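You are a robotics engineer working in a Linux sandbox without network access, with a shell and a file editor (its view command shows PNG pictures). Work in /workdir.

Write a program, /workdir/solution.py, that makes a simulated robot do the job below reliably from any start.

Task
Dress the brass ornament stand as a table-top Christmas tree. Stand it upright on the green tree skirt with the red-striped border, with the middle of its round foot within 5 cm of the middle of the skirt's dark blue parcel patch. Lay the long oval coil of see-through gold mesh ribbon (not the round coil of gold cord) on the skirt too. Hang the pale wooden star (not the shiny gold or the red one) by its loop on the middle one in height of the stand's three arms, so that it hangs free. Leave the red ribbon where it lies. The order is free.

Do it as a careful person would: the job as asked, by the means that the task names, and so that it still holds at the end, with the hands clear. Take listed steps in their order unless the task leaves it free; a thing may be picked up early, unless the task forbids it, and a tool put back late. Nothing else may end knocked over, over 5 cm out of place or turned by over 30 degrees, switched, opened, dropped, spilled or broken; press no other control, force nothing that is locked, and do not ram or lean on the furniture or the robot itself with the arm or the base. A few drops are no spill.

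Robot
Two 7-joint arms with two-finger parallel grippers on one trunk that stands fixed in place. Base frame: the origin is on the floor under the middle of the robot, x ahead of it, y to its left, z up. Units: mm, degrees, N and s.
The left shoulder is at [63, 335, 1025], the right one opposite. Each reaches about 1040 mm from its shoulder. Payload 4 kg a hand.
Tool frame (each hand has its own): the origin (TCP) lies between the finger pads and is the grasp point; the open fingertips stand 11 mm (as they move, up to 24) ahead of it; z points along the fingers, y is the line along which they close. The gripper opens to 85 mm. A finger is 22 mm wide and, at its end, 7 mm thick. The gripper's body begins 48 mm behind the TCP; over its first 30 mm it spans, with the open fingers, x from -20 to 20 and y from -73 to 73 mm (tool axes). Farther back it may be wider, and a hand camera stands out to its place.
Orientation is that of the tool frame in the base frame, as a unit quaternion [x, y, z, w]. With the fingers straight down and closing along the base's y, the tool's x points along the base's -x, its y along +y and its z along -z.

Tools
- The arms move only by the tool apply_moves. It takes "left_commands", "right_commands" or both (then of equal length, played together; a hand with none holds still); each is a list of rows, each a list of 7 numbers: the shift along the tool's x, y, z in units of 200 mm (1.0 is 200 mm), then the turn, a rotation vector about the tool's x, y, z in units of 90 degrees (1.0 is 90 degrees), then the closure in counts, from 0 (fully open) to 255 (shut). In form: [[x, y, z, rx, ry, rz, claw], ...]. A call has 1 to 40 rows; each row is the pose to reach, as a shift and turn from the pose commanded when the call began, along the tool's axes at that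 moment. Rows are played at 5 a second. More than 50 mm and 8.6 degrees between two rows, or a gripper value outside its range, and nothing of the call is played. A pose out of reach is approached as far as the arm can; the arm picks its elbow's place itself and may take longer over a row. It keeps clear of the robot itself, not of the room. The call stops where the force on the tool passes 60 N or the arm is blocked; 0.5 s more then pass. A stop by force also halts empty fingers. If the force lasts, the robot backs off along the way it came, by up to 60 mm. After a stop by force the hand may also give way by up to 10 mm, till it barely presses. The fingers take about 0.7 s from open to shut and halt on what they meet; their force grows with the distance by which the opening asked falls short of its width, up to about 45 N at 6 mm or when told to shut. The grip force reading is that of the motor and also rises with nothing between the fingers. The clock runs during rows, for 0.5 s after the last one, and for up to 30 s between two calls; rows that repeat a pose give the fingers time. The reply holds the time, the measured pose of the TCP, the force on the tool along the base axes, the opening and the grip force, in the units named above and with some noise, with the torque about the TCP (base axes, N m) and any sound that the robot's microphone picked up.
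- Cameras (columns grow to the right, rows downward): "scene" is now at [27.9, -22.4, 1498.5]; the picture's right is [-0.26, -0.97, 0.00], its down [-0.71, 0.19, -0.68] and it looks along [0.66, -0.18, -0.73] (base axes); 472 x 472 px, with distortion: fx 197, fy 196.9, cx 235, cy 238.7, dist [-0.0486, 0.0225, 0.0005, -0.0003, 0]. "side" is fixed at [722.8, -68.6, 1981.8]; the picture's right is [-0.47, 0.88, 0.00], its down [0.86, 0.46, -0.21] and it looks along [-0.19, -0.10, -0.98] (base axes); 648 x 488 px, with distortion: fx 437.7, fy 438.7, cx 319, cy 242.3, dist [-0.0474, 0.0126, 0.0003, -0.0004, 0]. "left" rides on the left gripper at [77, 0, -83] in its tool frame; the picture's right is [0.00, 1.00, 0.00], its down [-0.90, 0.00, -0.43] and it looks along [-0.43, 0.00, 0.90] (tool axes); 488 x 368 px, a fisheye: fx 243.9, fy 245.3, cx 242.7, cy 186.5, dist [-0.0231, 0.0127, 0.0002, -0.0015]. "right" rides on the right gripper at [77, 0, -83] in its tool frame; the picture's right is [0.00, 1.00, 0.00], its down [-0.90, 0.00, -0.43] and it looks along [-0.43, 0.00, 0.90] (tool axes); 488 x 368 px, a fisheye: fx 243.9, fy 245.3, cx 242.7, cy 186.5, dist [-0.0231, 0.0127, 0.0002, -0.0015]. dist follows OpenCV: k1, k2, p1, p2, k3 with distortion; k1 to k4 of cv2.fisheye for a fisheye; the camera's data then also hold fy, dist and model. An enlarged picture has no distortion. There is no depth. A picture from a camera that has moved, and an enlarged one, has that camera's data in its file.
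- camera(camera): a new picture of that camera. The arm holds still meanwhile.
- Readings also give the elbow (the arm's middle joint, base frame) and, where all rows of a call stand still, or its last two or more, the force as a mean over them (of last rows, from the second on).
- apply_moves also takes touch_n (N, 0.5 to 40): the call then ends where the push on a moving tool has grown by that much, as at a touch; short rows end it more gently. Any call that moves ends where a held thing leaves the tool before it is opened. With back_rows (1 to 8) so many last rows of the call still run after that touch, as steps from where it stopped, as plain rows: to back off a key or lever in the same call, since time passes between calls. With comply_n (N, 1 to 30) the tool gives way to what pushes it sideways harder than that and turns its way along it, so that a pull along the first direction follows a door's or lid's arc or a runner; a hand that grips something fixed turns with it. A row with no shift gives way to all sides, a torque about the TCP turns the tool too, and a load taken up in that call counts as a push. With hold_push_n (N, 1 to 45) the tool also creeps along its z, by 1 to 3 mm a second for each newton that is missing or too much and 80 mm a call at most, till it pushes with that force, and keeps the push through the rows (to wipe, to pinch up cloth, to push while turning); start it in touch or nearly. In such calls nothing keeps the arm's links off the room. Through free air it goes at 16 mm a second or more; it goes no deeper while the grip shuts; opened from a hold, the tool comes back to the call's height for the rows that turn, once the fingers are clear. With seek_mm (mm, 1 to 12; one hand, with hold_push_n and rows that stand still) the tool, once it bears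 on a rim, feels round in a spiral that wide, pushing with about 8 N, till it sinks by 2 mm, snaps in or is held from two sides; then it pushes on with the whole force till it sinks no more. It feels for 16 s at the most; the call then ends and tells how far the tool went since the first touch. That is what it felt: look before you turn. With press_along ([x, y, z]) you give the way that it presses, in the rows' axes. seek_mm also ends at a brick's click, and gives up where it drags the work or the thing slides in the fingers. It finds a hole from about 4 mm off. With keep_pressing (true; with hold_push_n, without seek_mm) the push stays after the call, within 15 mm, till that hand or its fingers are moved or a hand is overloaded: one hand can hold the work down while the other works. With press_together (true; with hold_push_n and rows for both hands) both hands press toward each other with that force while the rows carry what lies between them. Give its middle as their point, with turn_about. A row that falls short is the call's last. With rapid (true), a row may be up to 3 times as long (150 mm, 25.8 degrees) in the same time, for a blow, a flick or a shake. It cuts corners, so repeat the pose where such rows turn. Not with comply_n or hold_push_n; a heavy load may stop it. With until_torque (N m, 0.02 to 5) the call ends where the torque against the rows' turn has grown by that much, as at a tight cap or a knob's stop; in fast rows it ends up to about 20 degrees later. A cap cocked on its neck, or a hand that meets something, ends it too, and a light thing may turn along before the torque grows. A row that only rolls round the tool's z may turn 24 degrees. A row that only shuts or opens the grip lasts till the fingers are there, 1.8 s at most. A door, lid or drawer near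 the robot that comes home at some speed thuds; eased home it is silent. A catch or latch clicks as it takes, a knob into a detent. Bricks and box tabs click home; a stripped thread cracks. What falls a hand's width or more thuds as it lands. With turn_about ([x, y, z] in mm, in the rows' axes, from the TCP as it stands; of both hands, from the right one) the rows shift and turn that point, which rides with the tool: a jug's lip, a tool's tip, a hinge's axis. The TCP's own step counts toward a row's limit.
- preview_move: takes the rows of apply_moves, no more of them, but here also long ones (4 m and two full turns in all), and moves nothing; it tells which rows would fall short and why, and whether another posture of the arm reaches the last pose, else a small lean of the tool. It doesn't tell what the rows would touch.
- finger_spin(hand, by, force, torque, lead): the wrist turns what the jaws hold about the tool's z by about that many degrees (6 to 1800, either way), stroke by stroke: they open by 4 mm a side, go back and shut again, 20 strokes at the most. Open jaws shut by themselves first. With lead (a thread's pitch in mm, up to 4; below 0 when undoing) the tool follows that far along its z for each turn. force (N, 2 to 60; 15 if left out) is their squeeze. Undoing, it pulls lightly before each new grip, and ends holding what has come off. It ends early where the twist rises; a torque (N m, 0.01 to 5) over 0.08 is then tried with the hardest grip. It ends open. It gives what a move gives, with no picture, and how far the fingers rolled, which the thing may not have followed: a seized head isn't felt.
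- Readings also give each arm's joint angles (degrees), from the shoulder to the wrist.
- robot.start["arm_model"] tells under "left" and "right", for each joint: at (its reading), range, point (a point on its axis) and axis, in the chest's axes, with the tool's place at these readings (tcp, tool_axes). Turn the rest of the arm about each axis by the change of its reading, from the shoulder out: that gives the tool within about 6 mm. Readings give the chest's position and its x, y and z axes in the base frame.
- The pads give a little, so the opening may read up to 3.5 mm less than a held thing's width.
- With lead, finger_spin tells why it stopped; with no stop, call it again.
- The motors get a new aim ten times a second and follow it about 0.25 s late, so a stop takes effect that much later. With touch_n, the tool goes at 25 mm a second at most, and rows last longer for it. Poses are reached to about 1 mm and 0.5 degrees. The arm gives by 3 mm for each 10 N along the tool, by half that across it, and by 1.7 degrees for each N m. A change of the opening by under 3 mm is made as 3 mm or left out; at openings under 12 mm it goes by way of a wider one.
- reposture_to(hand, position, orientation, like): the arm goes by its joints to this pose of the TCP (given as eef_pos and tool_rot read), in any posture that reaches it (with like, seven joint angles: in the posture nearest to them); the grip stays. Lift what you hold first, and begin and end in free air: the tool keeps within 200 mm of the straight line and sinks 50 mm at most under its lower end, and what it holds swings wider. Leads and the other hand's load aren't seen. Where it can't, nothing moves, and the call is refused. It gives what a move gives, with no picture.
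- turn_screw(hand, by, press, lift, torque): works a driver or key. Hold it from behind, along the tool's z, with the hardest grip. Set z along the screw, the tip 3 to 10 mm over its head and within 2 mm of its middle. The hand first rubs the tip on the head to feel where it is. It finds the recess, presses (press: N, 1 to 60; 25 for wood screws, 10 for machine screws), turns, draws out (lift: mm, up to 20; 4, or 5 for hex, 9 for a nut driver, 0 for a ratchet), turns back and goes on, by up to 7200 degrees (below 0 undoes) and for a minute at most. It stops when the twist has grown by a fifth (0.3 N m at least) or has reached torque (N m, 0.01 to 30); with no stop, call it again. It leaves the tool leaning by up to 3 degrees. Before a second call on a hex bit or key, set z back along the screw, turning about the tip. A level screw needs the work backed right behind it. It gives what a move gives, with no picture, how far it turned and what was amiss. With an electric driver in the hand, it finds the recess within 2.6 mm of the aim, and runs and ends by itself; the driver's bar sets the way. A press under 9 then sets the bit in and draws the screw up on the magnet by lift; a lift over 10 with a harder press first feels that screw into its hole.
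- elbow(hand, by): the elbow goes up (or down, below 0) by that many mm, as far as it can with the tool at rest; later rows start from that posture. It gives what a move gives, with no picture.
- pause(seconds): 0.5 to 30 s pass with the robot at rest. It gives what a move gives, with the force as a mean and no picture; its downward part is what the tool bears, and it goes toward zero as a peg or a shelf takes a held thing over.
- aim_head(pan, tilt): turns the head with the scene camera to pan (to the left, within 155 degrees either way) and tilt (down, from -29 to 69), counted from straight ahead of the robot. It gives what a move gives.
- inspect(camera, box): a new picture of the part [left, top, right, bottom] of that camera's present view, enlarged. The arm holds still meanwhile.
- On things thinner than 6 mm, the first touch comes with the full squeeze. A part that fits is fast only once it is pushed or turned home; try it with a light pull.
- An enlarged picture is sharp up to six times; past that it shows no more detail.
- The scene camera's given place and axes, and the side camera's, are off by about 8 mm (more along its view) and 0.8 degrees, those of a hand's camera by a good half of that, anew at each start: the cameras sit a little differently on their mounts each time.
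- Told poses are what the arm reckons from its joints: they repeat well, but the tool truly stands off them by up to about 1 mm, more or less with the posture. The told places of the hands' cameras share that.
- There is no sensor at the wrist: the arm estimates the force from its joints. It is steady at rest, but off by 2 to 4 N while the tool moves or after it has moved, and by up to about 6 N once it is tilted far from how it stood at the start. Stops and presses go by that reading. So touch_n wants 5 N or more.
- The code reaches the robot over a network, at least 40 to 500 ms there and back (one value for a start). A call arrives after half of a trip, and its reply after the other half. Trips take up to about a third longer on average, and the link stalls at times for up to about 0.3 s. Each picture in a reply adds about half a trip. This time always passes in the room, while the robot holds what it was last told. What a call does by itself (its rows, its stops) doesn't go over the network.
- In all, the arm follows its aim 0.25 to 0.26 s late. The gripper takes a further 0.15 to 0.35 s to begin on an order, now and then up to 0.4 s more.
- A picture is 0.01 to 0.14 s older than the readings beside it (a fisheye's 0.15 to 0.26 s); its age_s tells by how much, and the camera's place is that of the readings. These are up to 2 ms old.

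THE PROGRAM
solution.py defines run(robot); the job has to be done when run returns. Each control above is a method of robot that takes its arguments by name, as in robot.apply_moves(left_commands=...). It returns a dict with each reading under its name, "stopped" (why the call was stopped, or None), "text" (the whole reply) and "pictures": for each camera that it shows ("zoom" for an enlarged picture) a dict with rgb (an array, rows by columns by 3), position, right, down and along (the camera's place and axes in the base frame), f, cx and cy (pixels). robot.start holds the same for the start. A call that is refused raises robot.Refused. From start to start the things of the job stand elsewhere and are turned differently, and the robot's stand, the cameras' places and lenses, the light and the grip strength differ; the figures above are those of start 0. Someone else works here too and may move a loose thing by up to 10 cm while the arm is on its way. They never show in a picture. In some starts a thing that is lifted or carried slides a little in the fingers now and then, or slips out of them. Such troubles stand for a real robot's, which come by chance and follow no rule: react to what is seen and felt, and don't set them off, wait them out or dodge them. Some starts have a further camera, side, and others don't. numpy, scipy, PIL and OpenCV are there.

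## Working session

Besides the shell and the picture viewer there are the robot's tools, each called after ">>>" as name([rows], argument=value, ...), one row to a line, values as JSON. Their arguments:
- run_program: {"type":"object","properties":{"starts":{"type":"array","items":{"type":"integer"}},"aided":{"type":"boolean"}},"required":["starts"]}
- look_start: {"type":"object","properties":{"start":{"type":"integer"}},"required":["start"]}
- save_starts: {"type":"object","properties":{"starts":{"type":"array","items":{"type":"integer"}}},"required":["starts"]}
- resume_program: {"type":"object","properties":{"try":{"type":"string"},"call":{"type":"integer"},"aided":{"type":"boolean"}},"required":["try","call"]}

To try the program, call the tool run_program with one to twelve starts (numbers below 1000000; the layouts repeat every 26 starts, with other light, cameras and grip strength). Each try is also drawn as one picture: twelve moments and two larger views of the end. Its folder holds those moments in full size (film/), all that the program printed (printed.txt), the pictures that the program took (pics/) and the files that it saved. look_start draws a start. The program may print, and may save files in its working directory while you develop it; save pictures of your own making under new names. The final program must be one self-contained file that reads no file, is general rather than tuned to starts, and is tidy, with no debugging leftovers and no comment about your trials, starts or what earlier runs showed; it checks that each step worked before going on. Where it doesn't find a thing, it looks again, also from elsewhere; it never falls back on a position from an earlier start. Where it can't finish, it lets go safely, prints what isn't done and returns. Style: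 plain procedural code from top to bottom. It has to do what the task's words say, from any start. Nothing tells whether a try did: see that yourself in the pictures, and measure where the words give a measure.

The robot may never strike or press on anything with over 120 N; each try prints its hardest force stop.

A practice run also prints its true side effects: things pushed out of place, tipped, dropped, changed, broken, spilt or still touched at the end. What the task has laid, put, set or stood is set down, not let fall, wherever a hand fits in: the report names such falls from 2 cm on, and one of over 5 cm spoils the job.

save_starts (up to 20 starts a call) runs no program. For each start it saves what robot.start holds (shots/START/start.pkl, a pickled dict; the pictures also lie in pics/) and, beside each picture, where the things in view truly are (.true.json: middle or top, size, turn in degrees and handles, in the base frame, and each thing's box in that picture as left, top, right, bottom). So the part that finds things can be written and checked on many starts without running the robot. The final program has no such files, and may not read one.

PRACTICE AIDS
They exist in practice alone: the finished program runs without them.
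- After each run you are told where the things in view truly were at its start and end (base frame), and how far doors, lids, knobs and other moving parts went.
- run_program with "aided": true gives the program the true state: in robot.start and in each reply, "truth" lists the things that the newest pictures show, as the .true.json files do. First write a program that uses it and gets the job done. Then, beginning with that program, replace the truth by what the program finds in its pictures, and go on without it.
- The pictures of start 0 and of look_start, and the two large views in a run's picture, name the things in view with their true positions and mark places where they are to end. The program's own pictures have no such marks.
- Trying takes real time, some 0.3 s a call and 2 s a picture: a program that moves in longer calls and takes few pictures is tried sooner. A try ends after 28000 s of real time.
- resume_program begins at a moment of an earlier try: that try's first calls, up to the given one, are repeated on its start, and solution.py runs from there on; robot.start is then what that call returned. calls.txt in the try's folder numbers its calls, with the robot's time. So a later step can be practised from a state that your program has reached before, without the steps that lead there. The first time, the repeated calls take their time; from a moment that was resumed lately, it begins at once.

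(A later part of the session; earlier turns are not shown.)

```bash
cd /workdir && ls && ls sol dev runs && wc -l sol/* && cat sol/p1_move.py
```

```text
dev
pics
runs
shots
sol
solution.py
start0
view
dev:
base.py
both.sh
c1.py
c2.py
c3.py
cat.py
core.py
events.py
ex1.py
ex2.py
ex3.py
ex4.py
ex5.py
f1.py
f2.py
f3.py
hooks.py
kin.py
kin2.py
logs.py
mont.py
s1.py
see.py
slides.py
stub_see.py
summ.py
t1.py
t2.py
t3.py
t4.py
t5.py
t6.py
v1.py
v2.py
v3.py
v4.py
v5.py
v6.py
v7.py
vis.py

runs:
003_start0
004_start0
005_start2
006_start20
007_start20
008_start0
008_start3
008_start5
009_start12
010_start0
011_start0
011_start2
011_start4
011_start5
012_start27
012_start29
012_start32
012_start33
012_start34
012_start35
012_start36
012_start37
012_start39
012_start42
012_start43
012_start47
013_start27
013_start34
013_start36
013_start48

sol:
p1_move.py
p2_see.py
p3_job.py
  323 sol/p1_move.py
  284 sol/p2_see.py
  362 sol/p3_job.py
  969 total
"""Dress the brass ornament stand as a table-top Christmas tree.

The left hand lays the mesh ribbon on the skirt, beside the parcel patch. The right hand carries
the stand onto the patch, turning it so that its middle arm can be reached, and then threads the
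wooden star's loop over this arm. Things are found by fitting their outlines to the pictures.
Units are mm and degrees, in the robot's base frame unless a comment says otherwise.
"""
import cv2
import numpy as np
from scipy.spatial.transform import Rotation, Slerp

UP = np.array([0.0, 0.0, 1.0])
OPEN, SHUT = 0, 255
TRIES = 5

# The stand, from the middle of its foot's underside.
FOOT_RADIUS, FOOT_RIM, POLE_RADIUS, STAND_HEIGHT = 75.0, 2.0, 6.0, 385.0
STAND_ARMS = ((130.0, 199.0), (0.0, 259.0), (65.0, 329.0))   # bearing from the middle arm, height
ARM_RADIUS, ARM_LENGTH, ARM_TIP = 2.5, 100.0, (107.0, 7.5)   # the upturned tip: reach, rise
# The star, from its middle, with x toward the loop.
STAR_POINT, STAR_NOTCH, STAR_THICK, LOOP_AT, LOOP_RADIUS = 42.0, 18.0, 8.0, 61.0, 18.3
# The ribbon's coil: half the length of its straight part, the radii of its ends, its height.
COIL_STRAIGHT, COIL_OUTER, COIL_INNER, COIL_HEIGHT = 150.0, 59.0, 30.0, 63.0
# The skirt's thickness, and half the sides of its parcel patch.
SKIRT_THICK, PATCH_HALVES = 10.0, np.array([46.0, 51.0, 0.0])

# A hand, in its tool frame: the camera's place, the open fingertips' lead, and balls that cover it.
CAMERA_AT, FINGERTIP = np.array([77.0, 0.0, -83.0]), 10.5
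# The star is held between one point and the opposite side: its turn, its middle and its loop in the tool frame.
HELD_TURN, HELD_STAR, HELD_LOOP = 18.0, np.array([0.0, -4.0, 11.0]), np.array([58.0, 14.9, 11.0])
HAND_BALLS = np.array([[0, 0, -250, 52], [0, 0, -200, 48], [0, 0, -150, 46], [0, 0, -110, 44], [50, 28, -165, 30],
                       [50, -28, -165, 30], [80, 0, -97, 27], [0, 48, -62, 28], [0, -48, -62, 28],
                       [0, 48, -25, 20], [0, -48, -25, 20], [0, 46, 3, 12], [0, -46, 3, 12]], float)

now = {}     # the latest readings, each hand's grip order and the arms' geometry
world = {}   # what has been seen: the table's height and the places of the things


# ---------------------------------------------------------------- geometry and kinematics

def heading(bearing):
    a = np.radians(bearing)
    return np.stack([np.cos(a), np.sin(a), np.zeros_like(a)], -1)


def bearing_of(v):
    return np.degrees(np.arctan2(v[..., 1], v[..., 0]))


def wrap(angle):
    return (angle + 180.0) % 360.0 - 180.0


def unit(v):
    return v / (np.linalg.norm(v, axis=-1, keepdims=True) + 1e-12)


def aim(bearing, dip, roll=0.0):
    """Tool axes with the fingers along a bearing, dipped below level, and the camera on top but for a roll."""
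    ahead, dip = heading(bearing), np.radians(dip)[..., None]
    z = ahead * np.cos(dip) - UP * np.sin(dip)
    x = ahead * np.sin(dip) + UP * np.cos(dip)
    return np.stack([x, np.cross(z, x), z], -1) @ Rotation.from_euler("z", roll, degrees=True).as_matrix()


def segment_distance(points, a, b):
    t = np.clip(((points - a) * (b - a)).sum(-1) / (((b - a) ** 2).sum(-1) + 1e-9), 0, 1)
    return np.linalg.norm(points - a - t[..., None] * (b - a), axis=-1)


def learn_arms(start):
    axes, origin = np.array(start["chest axes"], float).T, np.array(start["chest position"], float)
    for hand, m in start["arm_model"].items():
        u, _, vt = np.linalg.svd(axes @ np.array(m["tool_axes"]).T)
        now[hand + " arm"] = dict(at=np.array(m["at"]), range=np.array(m["range"]), rot=u @ vt,
                                  axis=unit(np.array(m["axis"]) @ axes.T), tcp=axes @ m["tcp"] + origin,
                                  point=np.array(m["point"]) @ axes.T + origin)


def shoulder(hand):
    return now[hand + " arm"]["point"][1]


def forward(hand, q):
    """Tool places, tool axes, joint places and joint axes for rows of joint angles."""
    arm, q = now[hand + " arm"], np.atleast_2d(q)
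    rot, shift, points, axes = np.tile(np.eye(3), (len(q), 1, 1)), np.zeros((len(q), 3)), [], []
    for i in range(7):
        points.append(rot @ arm["point"][i] + shift)
        axes.append(rot @ arm["axis"][i])
        k, a = np.cross(np.eye(3), arm["axis"][i]), np.radians(q[:, i] - arm["at"][i])[:, None, None]
        rot = rot @ (np.eye(3) + np.sin(a) * k + (1 - np.cos(a)) * (k @ k))
        shift = points[-1] - rot @ arm["point"][i]
    return rot @ arm["tcp"] + shift, rot @ arm["rot"], np.stack(points, 1), np.stack(axes, 1)


def inverse(hand, q, place, rot, steps):
    """Least joint motion from q toward tool poses, as the arm itself moves; tells which got there."""
    q = np.array(np.atleast_2d(q), float)
    for step in range(steps + 1):
        tcp, tool, points, axes = forward(hand, q)
        turn = Rotation.from_matrix(rot @ tool.transpose(0, 2, 1)).as_rotvec()
        error = np.concatenate([(place - tcp) / 1000, turn], 1)
        if step == steps:
            return q, np.linalg.norm(error, axis=1) < 3e-3
        jac = np.concatenate([np.cross(axes, tcp[:, None] - points) / 1000, axes], 2)
        dq = np.degrees(jac @ np.linalg.solve(jac.transpose(0, 2, 1) @ jac + 1e-5 * np.eye(6), error[..., None]))[..., 0]
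        q += dq * np.minimum(1, 20 / (np.abs(dq).max(1, keepdims=True) + 1e-9))


def slack(hand, q):
    """Degrees left to the nearest joint limit, to a stretched elbow or to a straight wrist."""
    low, high = now[hand + " arm"]["range"].T
    room = np.minimum(q - low, high - q).min(-1)
    return np.minimum(np.minimum(room, q[..., 3] - 15), np.abs(q[..., 5]))


def arm_balls(hand, q):
    tcp, tool, points, _ = forward(hand, q)
    links = [points[:, a] + t * (points[:, b] - points[:, a]) for a, b in ((1, 3), (3, 5)) for t in (0.25, 0.5, 0.75, 1)]
    hand_balls = tcp[:, None] + HAND_BALLS[:, :3] @ tool.transpose(0, 2, 1)
    return np.concatenate([np.stack(links, 1), hand_balls], 1), np.r_[[62.0] * len(links), HAND_BALLS[:, 3]]


def clearance(hand, q, stand_margin=None, links_only=False):
    """Least gap between an arm and the table top, the coil, the robot and (given a margin) the stand."""
    centres, radii = arm_balls(hand, q)
    if links_only:
        centres, radii = centres[:, :12], radii[:12]
    gap = np.maximum(centres[..., 2] - world["table"] - SKIRT_THICK, shoulder(hand)[0] + 150 - centres[..., 0])
    gap = np.minimum(gap, np.hypot(centres[..., 0], centres[..., 1]) - 110)
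    plate = np.abs(centres - (shoulder("left") + shoulder("right")) / 2 + [60, 0, 160]) - [130, 440, 30]
    gap = np.minimum(gap, np.linalg.norm(np.maximum(plate, 0), axis=-1))
    other = "left" if hand == "right" else "right"
    others, other_radii = arm_balls(other, joints(other))
    gap = np.minimum(gap, (np.linalg.norm(centres[:, :, None] - others[0], axis=-1) - other_radii).min(-1) - 20)
    if world.get("coil") is not None:
        above = centres[..., 2] - world["coil"][2] - COIL_HEIGHT
        gap = np.minimum(gap, np.maximum(coil_distance(world["coil"], centres), above))
    if stand_margin is not None and world.get("stand") is not None:
        for a, b, radius in stand_rods(world["stand"][None]):
            gap = np.minimum(gap, segment_distance(centres, a[0], b[0]) - radius - stand_margin)
    return (gap - radii).min(-1)


def coil_axis(coil):
    half = COIL_STRAIGHT * heading(coil[3])
    return coil[:3] - half, coil[:3] + half


def coil_distance(coil, places):
    """How far places lie outside a coil (x, y, z, bearing), seen from above."""
    return segment_distance(places[..., :2], *(end[:2] for end in coil_axis(coil))) - COIL_OUTER


def stand_rods(poses):
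    """The pole, the arms and their tips as (end, end, radius), for rows of x, y, z, middle arm's bearing."""
    foot = poses[:, :3]
    rods = [(foot + 40 * UP, foot + (STAND_HEIGHT - 10) * UP, POLE_RADIUS)]
    for bearing, height in STAND_ARMS:
        root, out = foot + height * UP, heading(poses[:, 3] + bearing)
        rods.append((root + POLE_RADIUS * out, root + ARM_LENGTH * out, ARM_RADIUS))
        rods.append((root + ARM_LENGTH * out, root + ARM_TIP[0] * out + ARM_TIP[1] * UP, ARM_RADIUS))
    return rods


def postures(hand, places, rots, each=24):
    """Elbow-up postures that reach tool poses, with the number of the pose that each one reaches."""
    places, rots = np.reshape(places, (-1, 3)), np.reshape(rots, (-1, 3, 3))
    index = np.repeat(np.arange(len(places)), each)
    wrist = places - 310 * rots[:, :, 2] - shoulder(hand)
    q = np.random.default_rng(0).uniform(-1, 1, (len(index), 7)) * [30, 20, 50, 20, 140, 90, 120] + [0, 45, 0, 90, 0, 0, 0]
    q[:, 0] += (bearing_of(wrist) * np.sign(now[hand + " arm"]["axis"][0, 2]))[index] + 0.6 * q[:, 2]
    q, reached = inverse(hand, q, places[index], rots[index], 25)
    q = wrap(q)
    good = reached & (slack(hand, q) > 4) & (np.abs(q[:, 2]) < 85) & (q[:, 1] > -35) & (np.abs(q[:, 0]) < 140)
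    return q[good], index[good]


def rehearse(hand, q, route, dip, roll=0.0, stand_margin=None):
    """Follow straight tool paths (place, bearing; one or a row each) from postures q; gives the ease of each.

    The ease is the least of the joints' slack and of the links' clearance on the way.
    """
    ease, ones = slack(hand, q), np.ones(len(q))
    for (p0, b0), (p1, b1) in zip(route, route[1:]) if len(q) else ():
        count = int(max(1, np.max(np.linalg.norm(p1 - p0, axis=-1)) / 45, np.max(np.abs(b1 - b0)) / 9))
        for t in np.arange(1, count + 1) / count:
            before, (q, reached) = q, inverse(hand, q, p0 + t * (p1 - p0), aim((b0 + t * (b1 - b0)) * ones, dip, roll), 3)
            reached &= (q[:, 5] * before[:, 5] > 0) & (np.abs(q - before).max(1) < 30)
            gap = clearance(hand, q, stand_margin, links_only=True)
            ease = np.minimum(ease, np.where(reached, np.minimum(slack(hand, q), gap + 15), -90))
    return ease


# ---------------------------------------------------------------- moving

def keep(reply):
    now.update(reply)
    return reply


def joints(hand):
    return np.array(now[hand + "_joint angles"], float)


def tool_pose(hand):
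    return np.array(now[hand + "_eef_pos"], float), Rotation.from_quat(now[hand + "_tool_rot"]).as_matrix()


def glide(robot, hand, poses, speed=150.0, touch=None):
    """Take the tool along straight lines through poses, easing in and out; tells whether it got through."""
    places, rots = (np.array(part) for part in zip(tool_pose(hand), *poses))
    rots = Rotation.from_matrix(rots)
    lengths, turns = np.linalg.norm(np.diff(places, axis=0), axis=1), (rots[:-1].inv() * rots[1:]).magnitude()
    marks = np.cumsum(np.r_[0, np.maximum(7.5 * lengths / speed, np.degrees(turns) / 4.5) + 1e-3])
    t = np.linspace(0, 1, int(max(np.ceil(marks[-1]), 2)) + 1)[1:]
    t = np.minimum(t * t * (3 - 2 * t), 1) * marks[-1]
    path, attitudes = np.stack([np.interp(t, marks, c) for c in places.T], 1), Slerp(marks, rots)(t)
    for first in range(0, len(t), 40):
        here, axes = tool_pose(hand)
        shifts = (path[first:first + 40] - here) @ axes / 200
        spins = (Rotation.from_matrix(axes.T) * attitudes[first:first + 40]).as_rotvec(degrees=True) / 90
        rows = [[*shift, *spin, now[hand + " grip"]] for shift, spin in zip(shifts.tolist(), spins.tolist())]
        if keep(robot.apply_moves(**{hand + "_commands": rows}, **({"touch_n": touch} if touch else {})))["stopped"]:
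            return False
        if np.linalg.norm(tool_pose(hand)[0] - path[:first + 40][-1]) > 6:
            return False
    return True


def move(robot, hand, place, rot=None, speed=150.0, touch=None):
    return glide(robot, hand, [(place, tool_pose(hand)[1] if rot is None else rot)], speed, touch)


def shift_by(robot, hand, shift, speed=150.0, touch=None):
    return move(robot, hand, tool_pose(hand)[0] + shift, speed=speed, touch=touch)


def set_grip(robot, hand, closure):
    """Open or shut the fingers; gives the opening that they come to."""
    now[hand + " grip"] = closure
    keep(robot.apply_moves(**{hand + "_commands": [[0, 0, 0, 0, 0, 0, closure]] * 3}))
    return now[hand + "_opening"]


def load(robot, hand):
    """The downward force that the resting tool bears."""
    return -keep(robot.pause(seconds=0.6))[hand + "_contact_force"][2]


def route_gaps(hand, starts, ends, carrying, farthest):
    """The clearances along joint-space lines. Beyond the farthest x, things of no concern may stand."""
    t = np.linspace(0, 1, 17)[1:, None, None]
    q = (starts + t * (ends - starts)).reshape(-1, 7)
    tcp, tool, _, _ = forward(hand, q)
    gap = np.minimum(clearance(hand, q, stand_margin=0), np.maximum(farthest - tcp[:, 0], tcp[:, 2] - world["table"] - 280))
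    if carrying:   # the star is to stay low, over the table and clear of the stand
        loop = tcp + tool @ HELD_LOOP
        gap = np.minimum(gap, np.minimum(tcp[:, 0] - world["star"][0] + 70, world["table"] + 380 - tcp[:, 2]))
        gap = np.minimum(gap, loop[:, 2] - world["table"] - COIL_HEIGHT)
        for a, b, radius in stand_rods(world["stand"][None]):
            gap = np.minimum(gap, segment_distance(loop, a[0], b[0]) - radius - 20)
    return gap.reshape(16, -1)


def plan_route(hand, goal, carrying):
    """The cost of a way to a posture through free air, and its postures, last first."""
    start, rng = joints(hand), np.random.default_rng(1)
    low, high = now[hand + " arm"]["range"].T
    blend = start + rng.uniform(0, 1, (300, 1)) * (goal - start)
    spread = rng.uniform(0.1, 1, (300, 1)) * rng.normal(size=(300, 7)) * [30, 25, 30, 25, 40, 40, 30]
    vias = np.vstack([(start + goal) / 2, np.clip(blend + spread - [0, 8, 0, 0, 0, 0, 0], low + 10, high - 10)])
    ends = np.array([start, goal])
    farthest, cost, least = forward(hand, ends)[0][:, 0].max() + 90, 0, np.inf
    for leg in ((start, vias), (vias, goal)):
        gaps = route_gaps(hand, *leg, carrying, farthest)
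        cost += np.linalg.norm(leg[1] - leg[0], axis=1) * (1 + np.mean((np.maximum(120 - gaps, 0) / 50) ** 2, axis=0))
        least = np.minimum(least, gaps.min(0))
    needed = min(25, route_gaps(hand, ends, ends, carrying, farthest).min() - 4)
    cost[0] *= 0.85
    cost = np.where(least < min(needed, 5), np.inf, cost + 30 * np.maximum(needed - least, 0))
    best = np.argmin(cost)
    return cost[best], [goal] if best == 0 else [goal, vias[best]]


def travel(robot, hand, goals, merits=(0.0,), carrying=False):
    """Take the arm by its joints to one of some postures, weighing their merits against the ways there."""
    goals, merits, routes = np.reshape(goals, (-1, 7)), np.array(merits, float), []
    while len(routes) < 3 and merits.max(initial=-np.inf) > -np.inf:
        best = np.argmax(merits)
        cost, way = plan_route(hand, goals[best], carrying)
        routes.append((0.04 * cost - merits[best], way))
        merits[np.abs(goals - goals[best]).max(1) < 60] = -np.inf
    cost, pending = min(routes, key=lambda route: route[0], default=(np.inf, []))
    while pending and cost < np.inf:
        start, q = joints(hand), pending[-1]
        reach = np.abs(q - start).max()
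        if reach < 60:
            tcp, tool, _, _ = forward(hand, q)
            try:
                reply = robot.reposture_to(hand=hand, position=tcp[0].tolist(), like=q.tolist(),
                                           orientation=Rotation.from_matrix(tool[0]).as_quat().tolist())
                if keep(reply)["stopped"]:
                    return False
                pending.pop()
                continue
            except robot.Refused:
                if reach < 12:
                    return False
        pending.append((start + q) / 2)
    return cost < np.inf


def comfort(hand, q):
    return np.minimum(slack(hand, q), 30) - 0.2 * np.abs(q[:, 2]) - 0.04 * np.abs(q - joints(hand)).sum(1)


def go_to(robot, hand, places, rots):
    """Take the empty hand to whichever of some poses it reaches in a near and comfortable posture."""
    q, _ = postures(hand, places, rots, each=80 if np.ndim(places) == 1 else 14)
    gaps = clearance(hand, q, 0) if len(q) else np.zeros(0)
    return travel(robot, hand, q, np.where(gaps > 10, comfort(hand, q) + 0.6 * np.minimum(gaps, 100), -np.inf))
```

```bash
cd /workdir && cat sol/p2_see.py
```

```text
# ---------------------------------------------------------------- pictures

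def project(picture, points):
    """The pixel places of points, in a fisheye picture or an enlarged one."""
    x, y, z = np.moveaxis((points - picture["position"]).astype(np.float32) @ picture["axes"], -1, 0)
    if picture.get("model") == "fisheye":
        r = np.hypot(x, y) + 1e-6
        angle = np.arctan2(r, z)
        scale = angle * np.polyval(np.float32([*picture["dist"][::-1], 1]), angle * angle) / r
    else:
        scale = 1 / np.maximum(z, 1)
    return np.stack([picture["cx"] + picture["f"] * scale * x, picture["cy"] + picture.get("fy", picture["f"]) * scale * y], -1)


def soften(layer, sigma):
    return cv2.GaussianBlur(layer, (0, 0), sigma) if sigma else layer


def edge_layer(rgb):
    """Each pixel's edge strength against its surroundings, as a vector along twice the edge's normal angle."""
    lab = soften(cv2.cvtColor(rgb / np.float32(255), cv2.COLOR_RGB2Lab), 0.7)
    gx, gy = cv2.Sobel(lab, -1, 1, 0), cv2.Sobel(lab, -1, 0, 1)
    vector = np.stack([(gx * gx - gy * gy).sum(2), 2 * (gx * gy).sum(2)], -1)
    strength = np.sqrt(np.linalg.norm(vector, axis=2)) + 1e-3
    return vector / (strength * (soften(strength, 3) + np.median(strength)))[..., None]


def free_view(picture, tcp, rot, opening):
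    """Which pixels show the room, and neither the gripper nor the lens's rim."""
    rows, columns = np.indices(picture["rgb"].shape[:2])
    x, y = (columns - picture["cx"]) / picture["f"], (rows - picture["cy"]) / picture["f"]
    r = np.hypot(x, y) + 1e-6
    angle = r if picture.get("model") == "fisheye" else np.arctan(r)
    sight = np.stack([x, y, r / np.tan(angle)], -1) @ picture["axes"].T @ rot
    eye, free = (picture["position"] - tcp) @ rot, angle < 1.05
    tip = FINGERTIP + 13 * np.sqrt(max(1 - opening / 85, 0))
    for level in (-11, 0, 12):
        _, across, ahead = np.moveaxis(eye + sight * ((level - eye[0]) / np.minimum(sight[..., :1], -1e-3)), -1, 0)
        outward = np.abs(across) - opening / 2
        free &= (ahead > -28) & ((outward < -2) | (ahead > tip + 2 - np.clip(1.5 * (outward - 9), 0, 27)))
    return free


def develop(picture, hand):
    """Set a hand's picture at its camera's true place and add the layers that the finders work on."""
    tcp, rot = tool_pose(hand)
    picture = dict(picture, axes=np.float32([picture["right"], picture["down"], picture["along"]]).T, edges=edge_layer(picture["rgb"]))
    if picture.get("model") == "fisheye" and now[hand + "_opening"] > 84.5:
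        calibrate(hand, picture)
    picture["position"] = tcp + rot @ now.get(hand + " camera", CAMERA_AT)
    free = free_view(picture, tcp, rot, now[hand + "_opening"])
    red, green, blue = np.moveaxis(np.log(soften(np.float32(picture["rgb"]), 1) + 6), -1, 0)
    tint = np.stack([green, red - green, green - blue], -1)
    bright = free & (green > np.percentile(green[free], 55))
    light, redness, yellowness = np.moveaxis(tint - np.median(tint[bright], axis=0), -1, 0)   # against the table's wood

    def near(value, middle, width):
        return np.exp(-((value - middle) / width) ** 4)

    felt = near(redness, -0.27, 0.16) * near(yellowness, 0.2, 0.25) * (light < -0.3)
    layers = dict(free=1, patch=near(redness, -0.1, 0.2) * near(yellowness, -0.45, 0.3) * (light < -0.6) - felt,
                  skirt=felt + (redness > 0.25) * (yellowness < 0),
                  gold=np.clip(yellowness / 0.25 - 0.3, 0, 1) * near(redness, 0.25 * yellowness, 0.17),
                  wood=near(redness, 0.03, 0.18) * near(yellowness, 0.1, 0.28) * (light > -0.5))
    picture.update({name: np.float32(layer * free) for name, layer in layers.items()}, edges=picture["edges"] * free[..., None])
    return picture


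def sample(picture, name, pixels, sigma=0.0):
    """A layer's values at rows of pixel places, blurred by about so many pixels."""
    sigma = 1.5 ** round(np.log(sigma) / np.log(1.5)) if sigma > 0.6 else 0
    if (name, sigma) not in picture:
        layer = soften(picture[name], sigma)
        picture[name, sigma] = layer - soften(layer, 2.5 * sigma + 4) if name == "edges" else layer
    return cv2.remap(picture[name, sigma], np.float32(np.clip(pixels, -9, 9999)), None, cv2.INTER_LINEAR)


# ---------------------------------------------------------------- fitting outlines

def grid(*axes):
    return np.stack(np.meshgrid(*axes, indexing="ij"), -1).reshape(-1, len(axes)).astype(float)


def strokes(corners, count):
    """A chain of lines cut into strokes, so many to a line; a stroke is a pair of points."""
    corners, t = np.asarray(corners, float), np.arange(count)[:, None, None] / count + [[0], [1 / count]]
    return (corners[:-1, None, None] + t * np.diff(corners, axis=0)[:, None, None]).reshape(-1, 2, 3)


def ring(radius, count, centre):
    return strokes(centre + radius * heading(np.linspace(0, 360, count + 1)), 1)


def placed(points, poses):
    """Points of a level thing, for rows of x, y, z and bearing."""
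    ahead = heading(poses[:, 3])
    axes = np.stack([ahead, heading(poses[:, 3] + 90), UP + 0 * ahead], 1)
    return (points.reshape(-1, 3) @ axes + poses[:, None, :3]).reshape(len(poses), *points.shape)


def edge_evidence(picture, ends, blur):
    """How well edges run along strokes."""
    a, b = np.moveaxis(project(picture, ends), 2, 0)
    (dx, dy), vector = np.moveaxis(b - a, -1, 0), sample(picture, "edges", (a + b) / 2, blur)
    return (vector[..., 0] * (dy * dy - dx * dx) - 2 * vector[..., 1] * dx * dy) / (dx * dx + dy * dy + 1), (a + b) / 2


def patch_evidence(picture, ends, blur):
    """How far strokes lead from dark blue to green."""
    a, b = np.moveaxis(project(picture, ends), 2, 0)
    return sample(picture, "patch", a, blur) - sample(picture, "patch", b, blur), b


def scores_of(pictures, evidence, poses, blur=0.0):
    """The mean evidence for a thing at each of some poses; what the pictures do not show counts against it by half."""
    total, shown = np.zeros((2, len(poses)))
    for picture in pictures:
        sigma = blur * picture["f"] / np.linalg.norm(np.median(poses[:, :3], axis=0) - picture["position"])
        for part in (slice(first, first + 1000) for first in range(0, len(poses), 1000)):
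            values, pixels = evidence(picture, poses[part], sigma)
            free = sample(picture, "free", pixels)
            total[part] += (values * free).mean(1)
            shown[part] += free.mean(1)
    return 2 * total / (shown + len(pictures))


def best_poses(pictures, evidence, poses, steps, blur, count=5, levels=5):
    """The poses that fit best, the best first, and their scores.

    The best few of the given poses climb, along the step vectors, in ever finer steps and sharper pictures.
    """
    steps, scores, best = np.array(steps, float), scores_of(pictures, evidence, poses, blur), []
    for _ in range(min(count, len(poses))):
        best.append(poses[np.argmax(scores)])
        scores[(np.abs(poses - best[-1]) <= 1.5 * np.abs(steps).max(0))[:, np.any(steps, axis=0)].all(1)] -= 9
    best, moves = np.array(best), grid(*[(0, -1, 1)] * len(steps)) @ steps
    for scale in np.repeat(0.5 ** np.arange(1, levels + 1), 2):
        trials = best[:, None] + scale * moves
        scores = scores_of(pictures, evidence, trials.reshape(-1, poses.shape[1]), blur * scale).reshape(len(best), -1)
        best, scores = trials[np.arange(len(best)), scores.argmax(1)], scores.max(1)
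    return best[np.argsort(-scores)], -np.sort(-scores)


def outline_of(ends, evidence=edge_evidence):
    """The evidence for a level thing with these strokes."""
    return lambda picture, poses, blur: evidence(picture, placed(ends, poses), blur)


def calibrate(hand, picture):
    """Find the camera's true place on its hand from the open finger pads in all its pictures so far."""
    pad = np.concatenate([strokes([[11, 44, 6], [11, 44, -26.6]], 12), strokes([[11, 49.1, 6], [11, 49.1, -26.6]], 12),
                          strokes([[11, 44, 7.7], [11, 49.1, 7.7]], 3), strokes([[11, 44, -26.6], [11, 49.1, -26.6]], 3),
                          strokes([[9, 42.5, -26.6], [-10.5, 42.5, -26.6], [-10.5, 42.5, 4]], 8),
                          strokes([[-6.5, 42.5, FINGERTIP], [7, 42.5, FINGERTIP]], 5)])
    pads = np.concatenate([pad, pad * [1, -1, 1]])
    now[hand + " edges"] = now.get(hand + " edges", 0) + picture["edges"]
    view = dict(picture, position=np.zeros(3), axes=np.float32(tool_pose(hand)[1].T @ picture["axes"]),
                edges=now[hand + " edges"], free=np.ones(picture["rgb"].shape[:2], np.float32))
    places = CAMERA_AT + grid(np.arange(-14, 15, 2), np.arange(-14, 15, 2), np.arange(-21, 22, 3))
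    now[hand + " camera"] = -best_poses([view], outline_of(pads), with_bearings(-places, [0]), 2.5 * np.eye(4)[:3], 0.9)[0][0, :3]


def depth_in(name, places):
    """How far places lie inside the outline of the table's top or of the skirt."""
    corners = world[name]
    inward = unit(np.roll(corners, -1, axis=0) - corners) @ [[0, 1], [-1, 0]]
    return (places[..., :2] @ inward.T - (corners * inward).sum(1)).min(-1)


def table_places(near, step):
    """Places on the table or the skirt: those round a last known place, or else all."""
    span = np.arange(0, 900 if near is None else 135, step)
    xy = (world["patch"] if near is None else near)[:2] + grid(*[np.r_[-span[:0:-1], span]] * 2)
    xy = xy[depth_in("top", xy) > 0]
    return np.c_[xy, world["table"] + SKIRT_THICK * (depth_in("skirt", xy) > 0)]


def with_bearings(places, bearings):
    return np.c_[np.repeat(places[:, :3], len(bearings), axis=0), np.tile(bearings, len(places))]


def free_steps(picture, pose, step, turn):
    """Step vectors across and along the line of sight, and round the upright."""
    sight = unit(pose[:3] - picture["position"])
    across = unit(np.cross(sight, picture["axes"][:, 1]))
    return np.block([[step * np.array([across, np.cross(sight, across), 3 * sight]), np.zeros((3, 1))], [0, 0, 0, turn]])


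# ---------------------------------------------------------------- finding the things

def trace(pictures, names, middle):
    """The convex outline of the largest level area round a place that is coloured as in these layers."""
    span = np.arange(-900, 901, 5)
    ground = (middle + grid(span, span, [0])).reshape(len(span), len(span), 3)
    votes = sum(sample(p, name, project(p, ground)) for p in pictures for name in names)
    shown = sum(sample(p, "free", project(p, ground)) for p in pictures)
    area = cv2.morphologyEx(np.uint8(votes > 0.5 * shown + 0.1), cv2.MORPH_CLOSE, np.ones((3, 3)))
    _, labels, sizes, _ = cv2.connectedComponentsWithStats(cv2.morphologyEx(area, cv2.MORPH_OPEN, np.ones((3, 3))))
    largest = labels == 1 + np.argmax(sizes[1:, cv2.CC_STAT_AREA])
    return np.float64(cv2.convexHull(np.float32(ground[largest][:, :2]))[:, 0])


def find_skirt(pictures):
    """Find the parcel patch from several sides, and so the table's height; then trace the skirt and the table."""
    corners = np.array([[1, 1, 0], [-1, 1, 0], [-1, -1, 0], [1, -1, 0], [1, 1, 0]])
    square = np.stack([strokes(corners * (PATCH_HALVES + offset), 8).mean(1) for offset in (-5, 5)], 1)
    spokes = np.stack([radius * heading(np.arange(0.0, 360, 30)) for radius in (38, 90)], 1)
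    places = grid(np.arange(300, 1050, 20), np.arange(-600, 600, 20), np.arange(-500, 0, 25) + shoulder("left")[2], [0])
    rough, _ = best_poses(pictures, outline_of(spokes, patch_evidence), places, np.diag([20, 20, 25, 0])[:3], 10, levels=2)
    poses, scores = best_poses(pictures, outline_of(square, patch_evidence), with_bearings(rough, np.arange(0, 180, 10)),
                               np.diag([10, 10, 12, 10]), 8)
    if scores[0] < 0.65:
        return False
    patch, table = poses[0, :3], poses[0, :3] - SKIRT_THICK * UP
    world.update(patch=patch, table=table[2], skirt=trace(pictures, ["skirt"], patch), top=trace(pictures, ["skirt", "wood"], table))
    return True


def coil_evidence(picture, poses, blur):
    """How the gold tint falls across the coil's silhouette: its lower rim toward the camera, its upper rim away from it."""
    bearings = np.r_[np.linspace(-75, 75, 7), [90] * 7, np.linspace(105, 255, 7), [270] * 7]
    middles = (COIL_STRAIGHT - 8) * np.r_[[1] * 7, np.linspace(1, -1, 7), [-1] * 7, np.linspace(-1, 1, 7)][:, None] * heading(0.0)
    inner, outer = (placed(middles + (COIL_OUTER + offset) * heading(bearings), poses) for offset in (-22, 2))
    rise = COIL_HEIGHT * UP * (((outer - inner) * (picture["position"] - inner)).sum(-1, keepdims=True) < 0)
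    inner, outer = project(picture, inner + rise), project(picture, outer + rise)
    return sample(picture, "gold", inner, blur) - sample(picture, "gold", outer, blur), inner


def find_coil(pictures, near=None):
    """The coil's middle and the bearing of its long axis, away from the robot."""
    poses = with_bearings(table_places(near, 20), np.arange(-90, 90, 7.5))
    poses, scores = best_poses(pictures, coil_evidence, poses, np.diag([20, 20, 0, 7.5])[[0, 1, 3]], 14, levels=3)
    return poses[0], scores


def rod_edges(rod, count, eye):
    """Strokes along both edges of a rod's silhouette, for rows of rods."""
    a, b, radius = rod
    along = a[:, None, None] + (b - a)[:, None, None] * strokes([0 * UP, UP], count)[..., 2:]
    side = radius * unit(np.cross(b - a, a - eye))[:, None, None]
    return np.concatenate([along + side, along - side], 1)


def post_evidence(picture, poses, blur):
    foot, pole = placed(ring(FOOT_RADIUS, 18, FOOT_RIM * UP), poses), rod_edges(stand_rods(poses)[0], 7, picture["position"])
    return edge_evidence(picture, np.concatenate([foot, pole], 1), blur)


def stand_evidence(picture, poses, blur):
    rods = [rod_edges(rod, count, picture["position"]) for rod, count in zip(stand_rods(poses), (20, 7, 1, 7, 1, 7, 1))]
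    return edge_evidence(picture, np.concatenate([placed(ring(FOOT_RADIUS, 36, FOOT_RIM * UP), poses), *rods], 1), blur)


def find_stand(pictures, near=None):
    """The middle of the upright stand's underside and the bearing of its middle arm."""
    posts, _ = best_poses(pictures, post_evidence, with_bearings(table_places(near, 6), [0]),
                          np.diag([6, 6, 0, 0])[:2], 3, count=8, levels=2)
    poses, scores = best_poses(pictures, stand_evidence, with_bearings(posts, np.arange(0, 360, 3)),
                               np.diag([4, 4, 5, 4]), 2.5, count=8)
    return poses[0], scores


def star_edges(count):
    """Strokes round the star's upper face, and round its loop."""
    corners = np.resize([STAR_POINT, STAR_NOTCH], 11)[:, None] * heading(np.arange(11) * 36.0) + STAR_THICK * UP
    return np.concatenate([strokes(corners, count), ring(LOOP_RADIUS, 5 * count + 1, [LOOP_AT, 0, STAR_THICK / 2])])


def find_star(pictures, near=None):
    """The middle of the lying wooden star's underside and the bearing of its loop."""
    places, face, whole = table_places(near, 5), star_edges(2)[:20], star_edges(4)
    spots = places[:, None] + np.r_[0 * UP[None], 14 * heading(np.arange(0.0, 360, 60))] + STAR_THICK * UP
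    wood, shown = (sum(np.concatenate([sample(p, name, project(p, part)) for part in np.array_split(spots, 4)]).mean(1) for p in pictures)
                   for name in ("wood", "free"))
    places = places[wood > 0.6 * shown + 0.2]
    if not len(places):
        return None
    faces, _ = best_poses(pictures, outline_of(face), with_bearings(places, np.arange(0, 72, 12)),
                          np.diag([5, 5, 0, 12])[[0, 1, 3]], 2.5, count=12, levels=2)
    poses = (faces[:, None] + grid([0], [0], [0], np.arange(0, 360, 72))).reshape(-1, 4)
    poses, scores = best_poses(pictures, outline_of(whole), poses, free_steps(pictures[-1], faces[0], 2.5, 5), 1.5, count=10)
    return poses[0], scores
```

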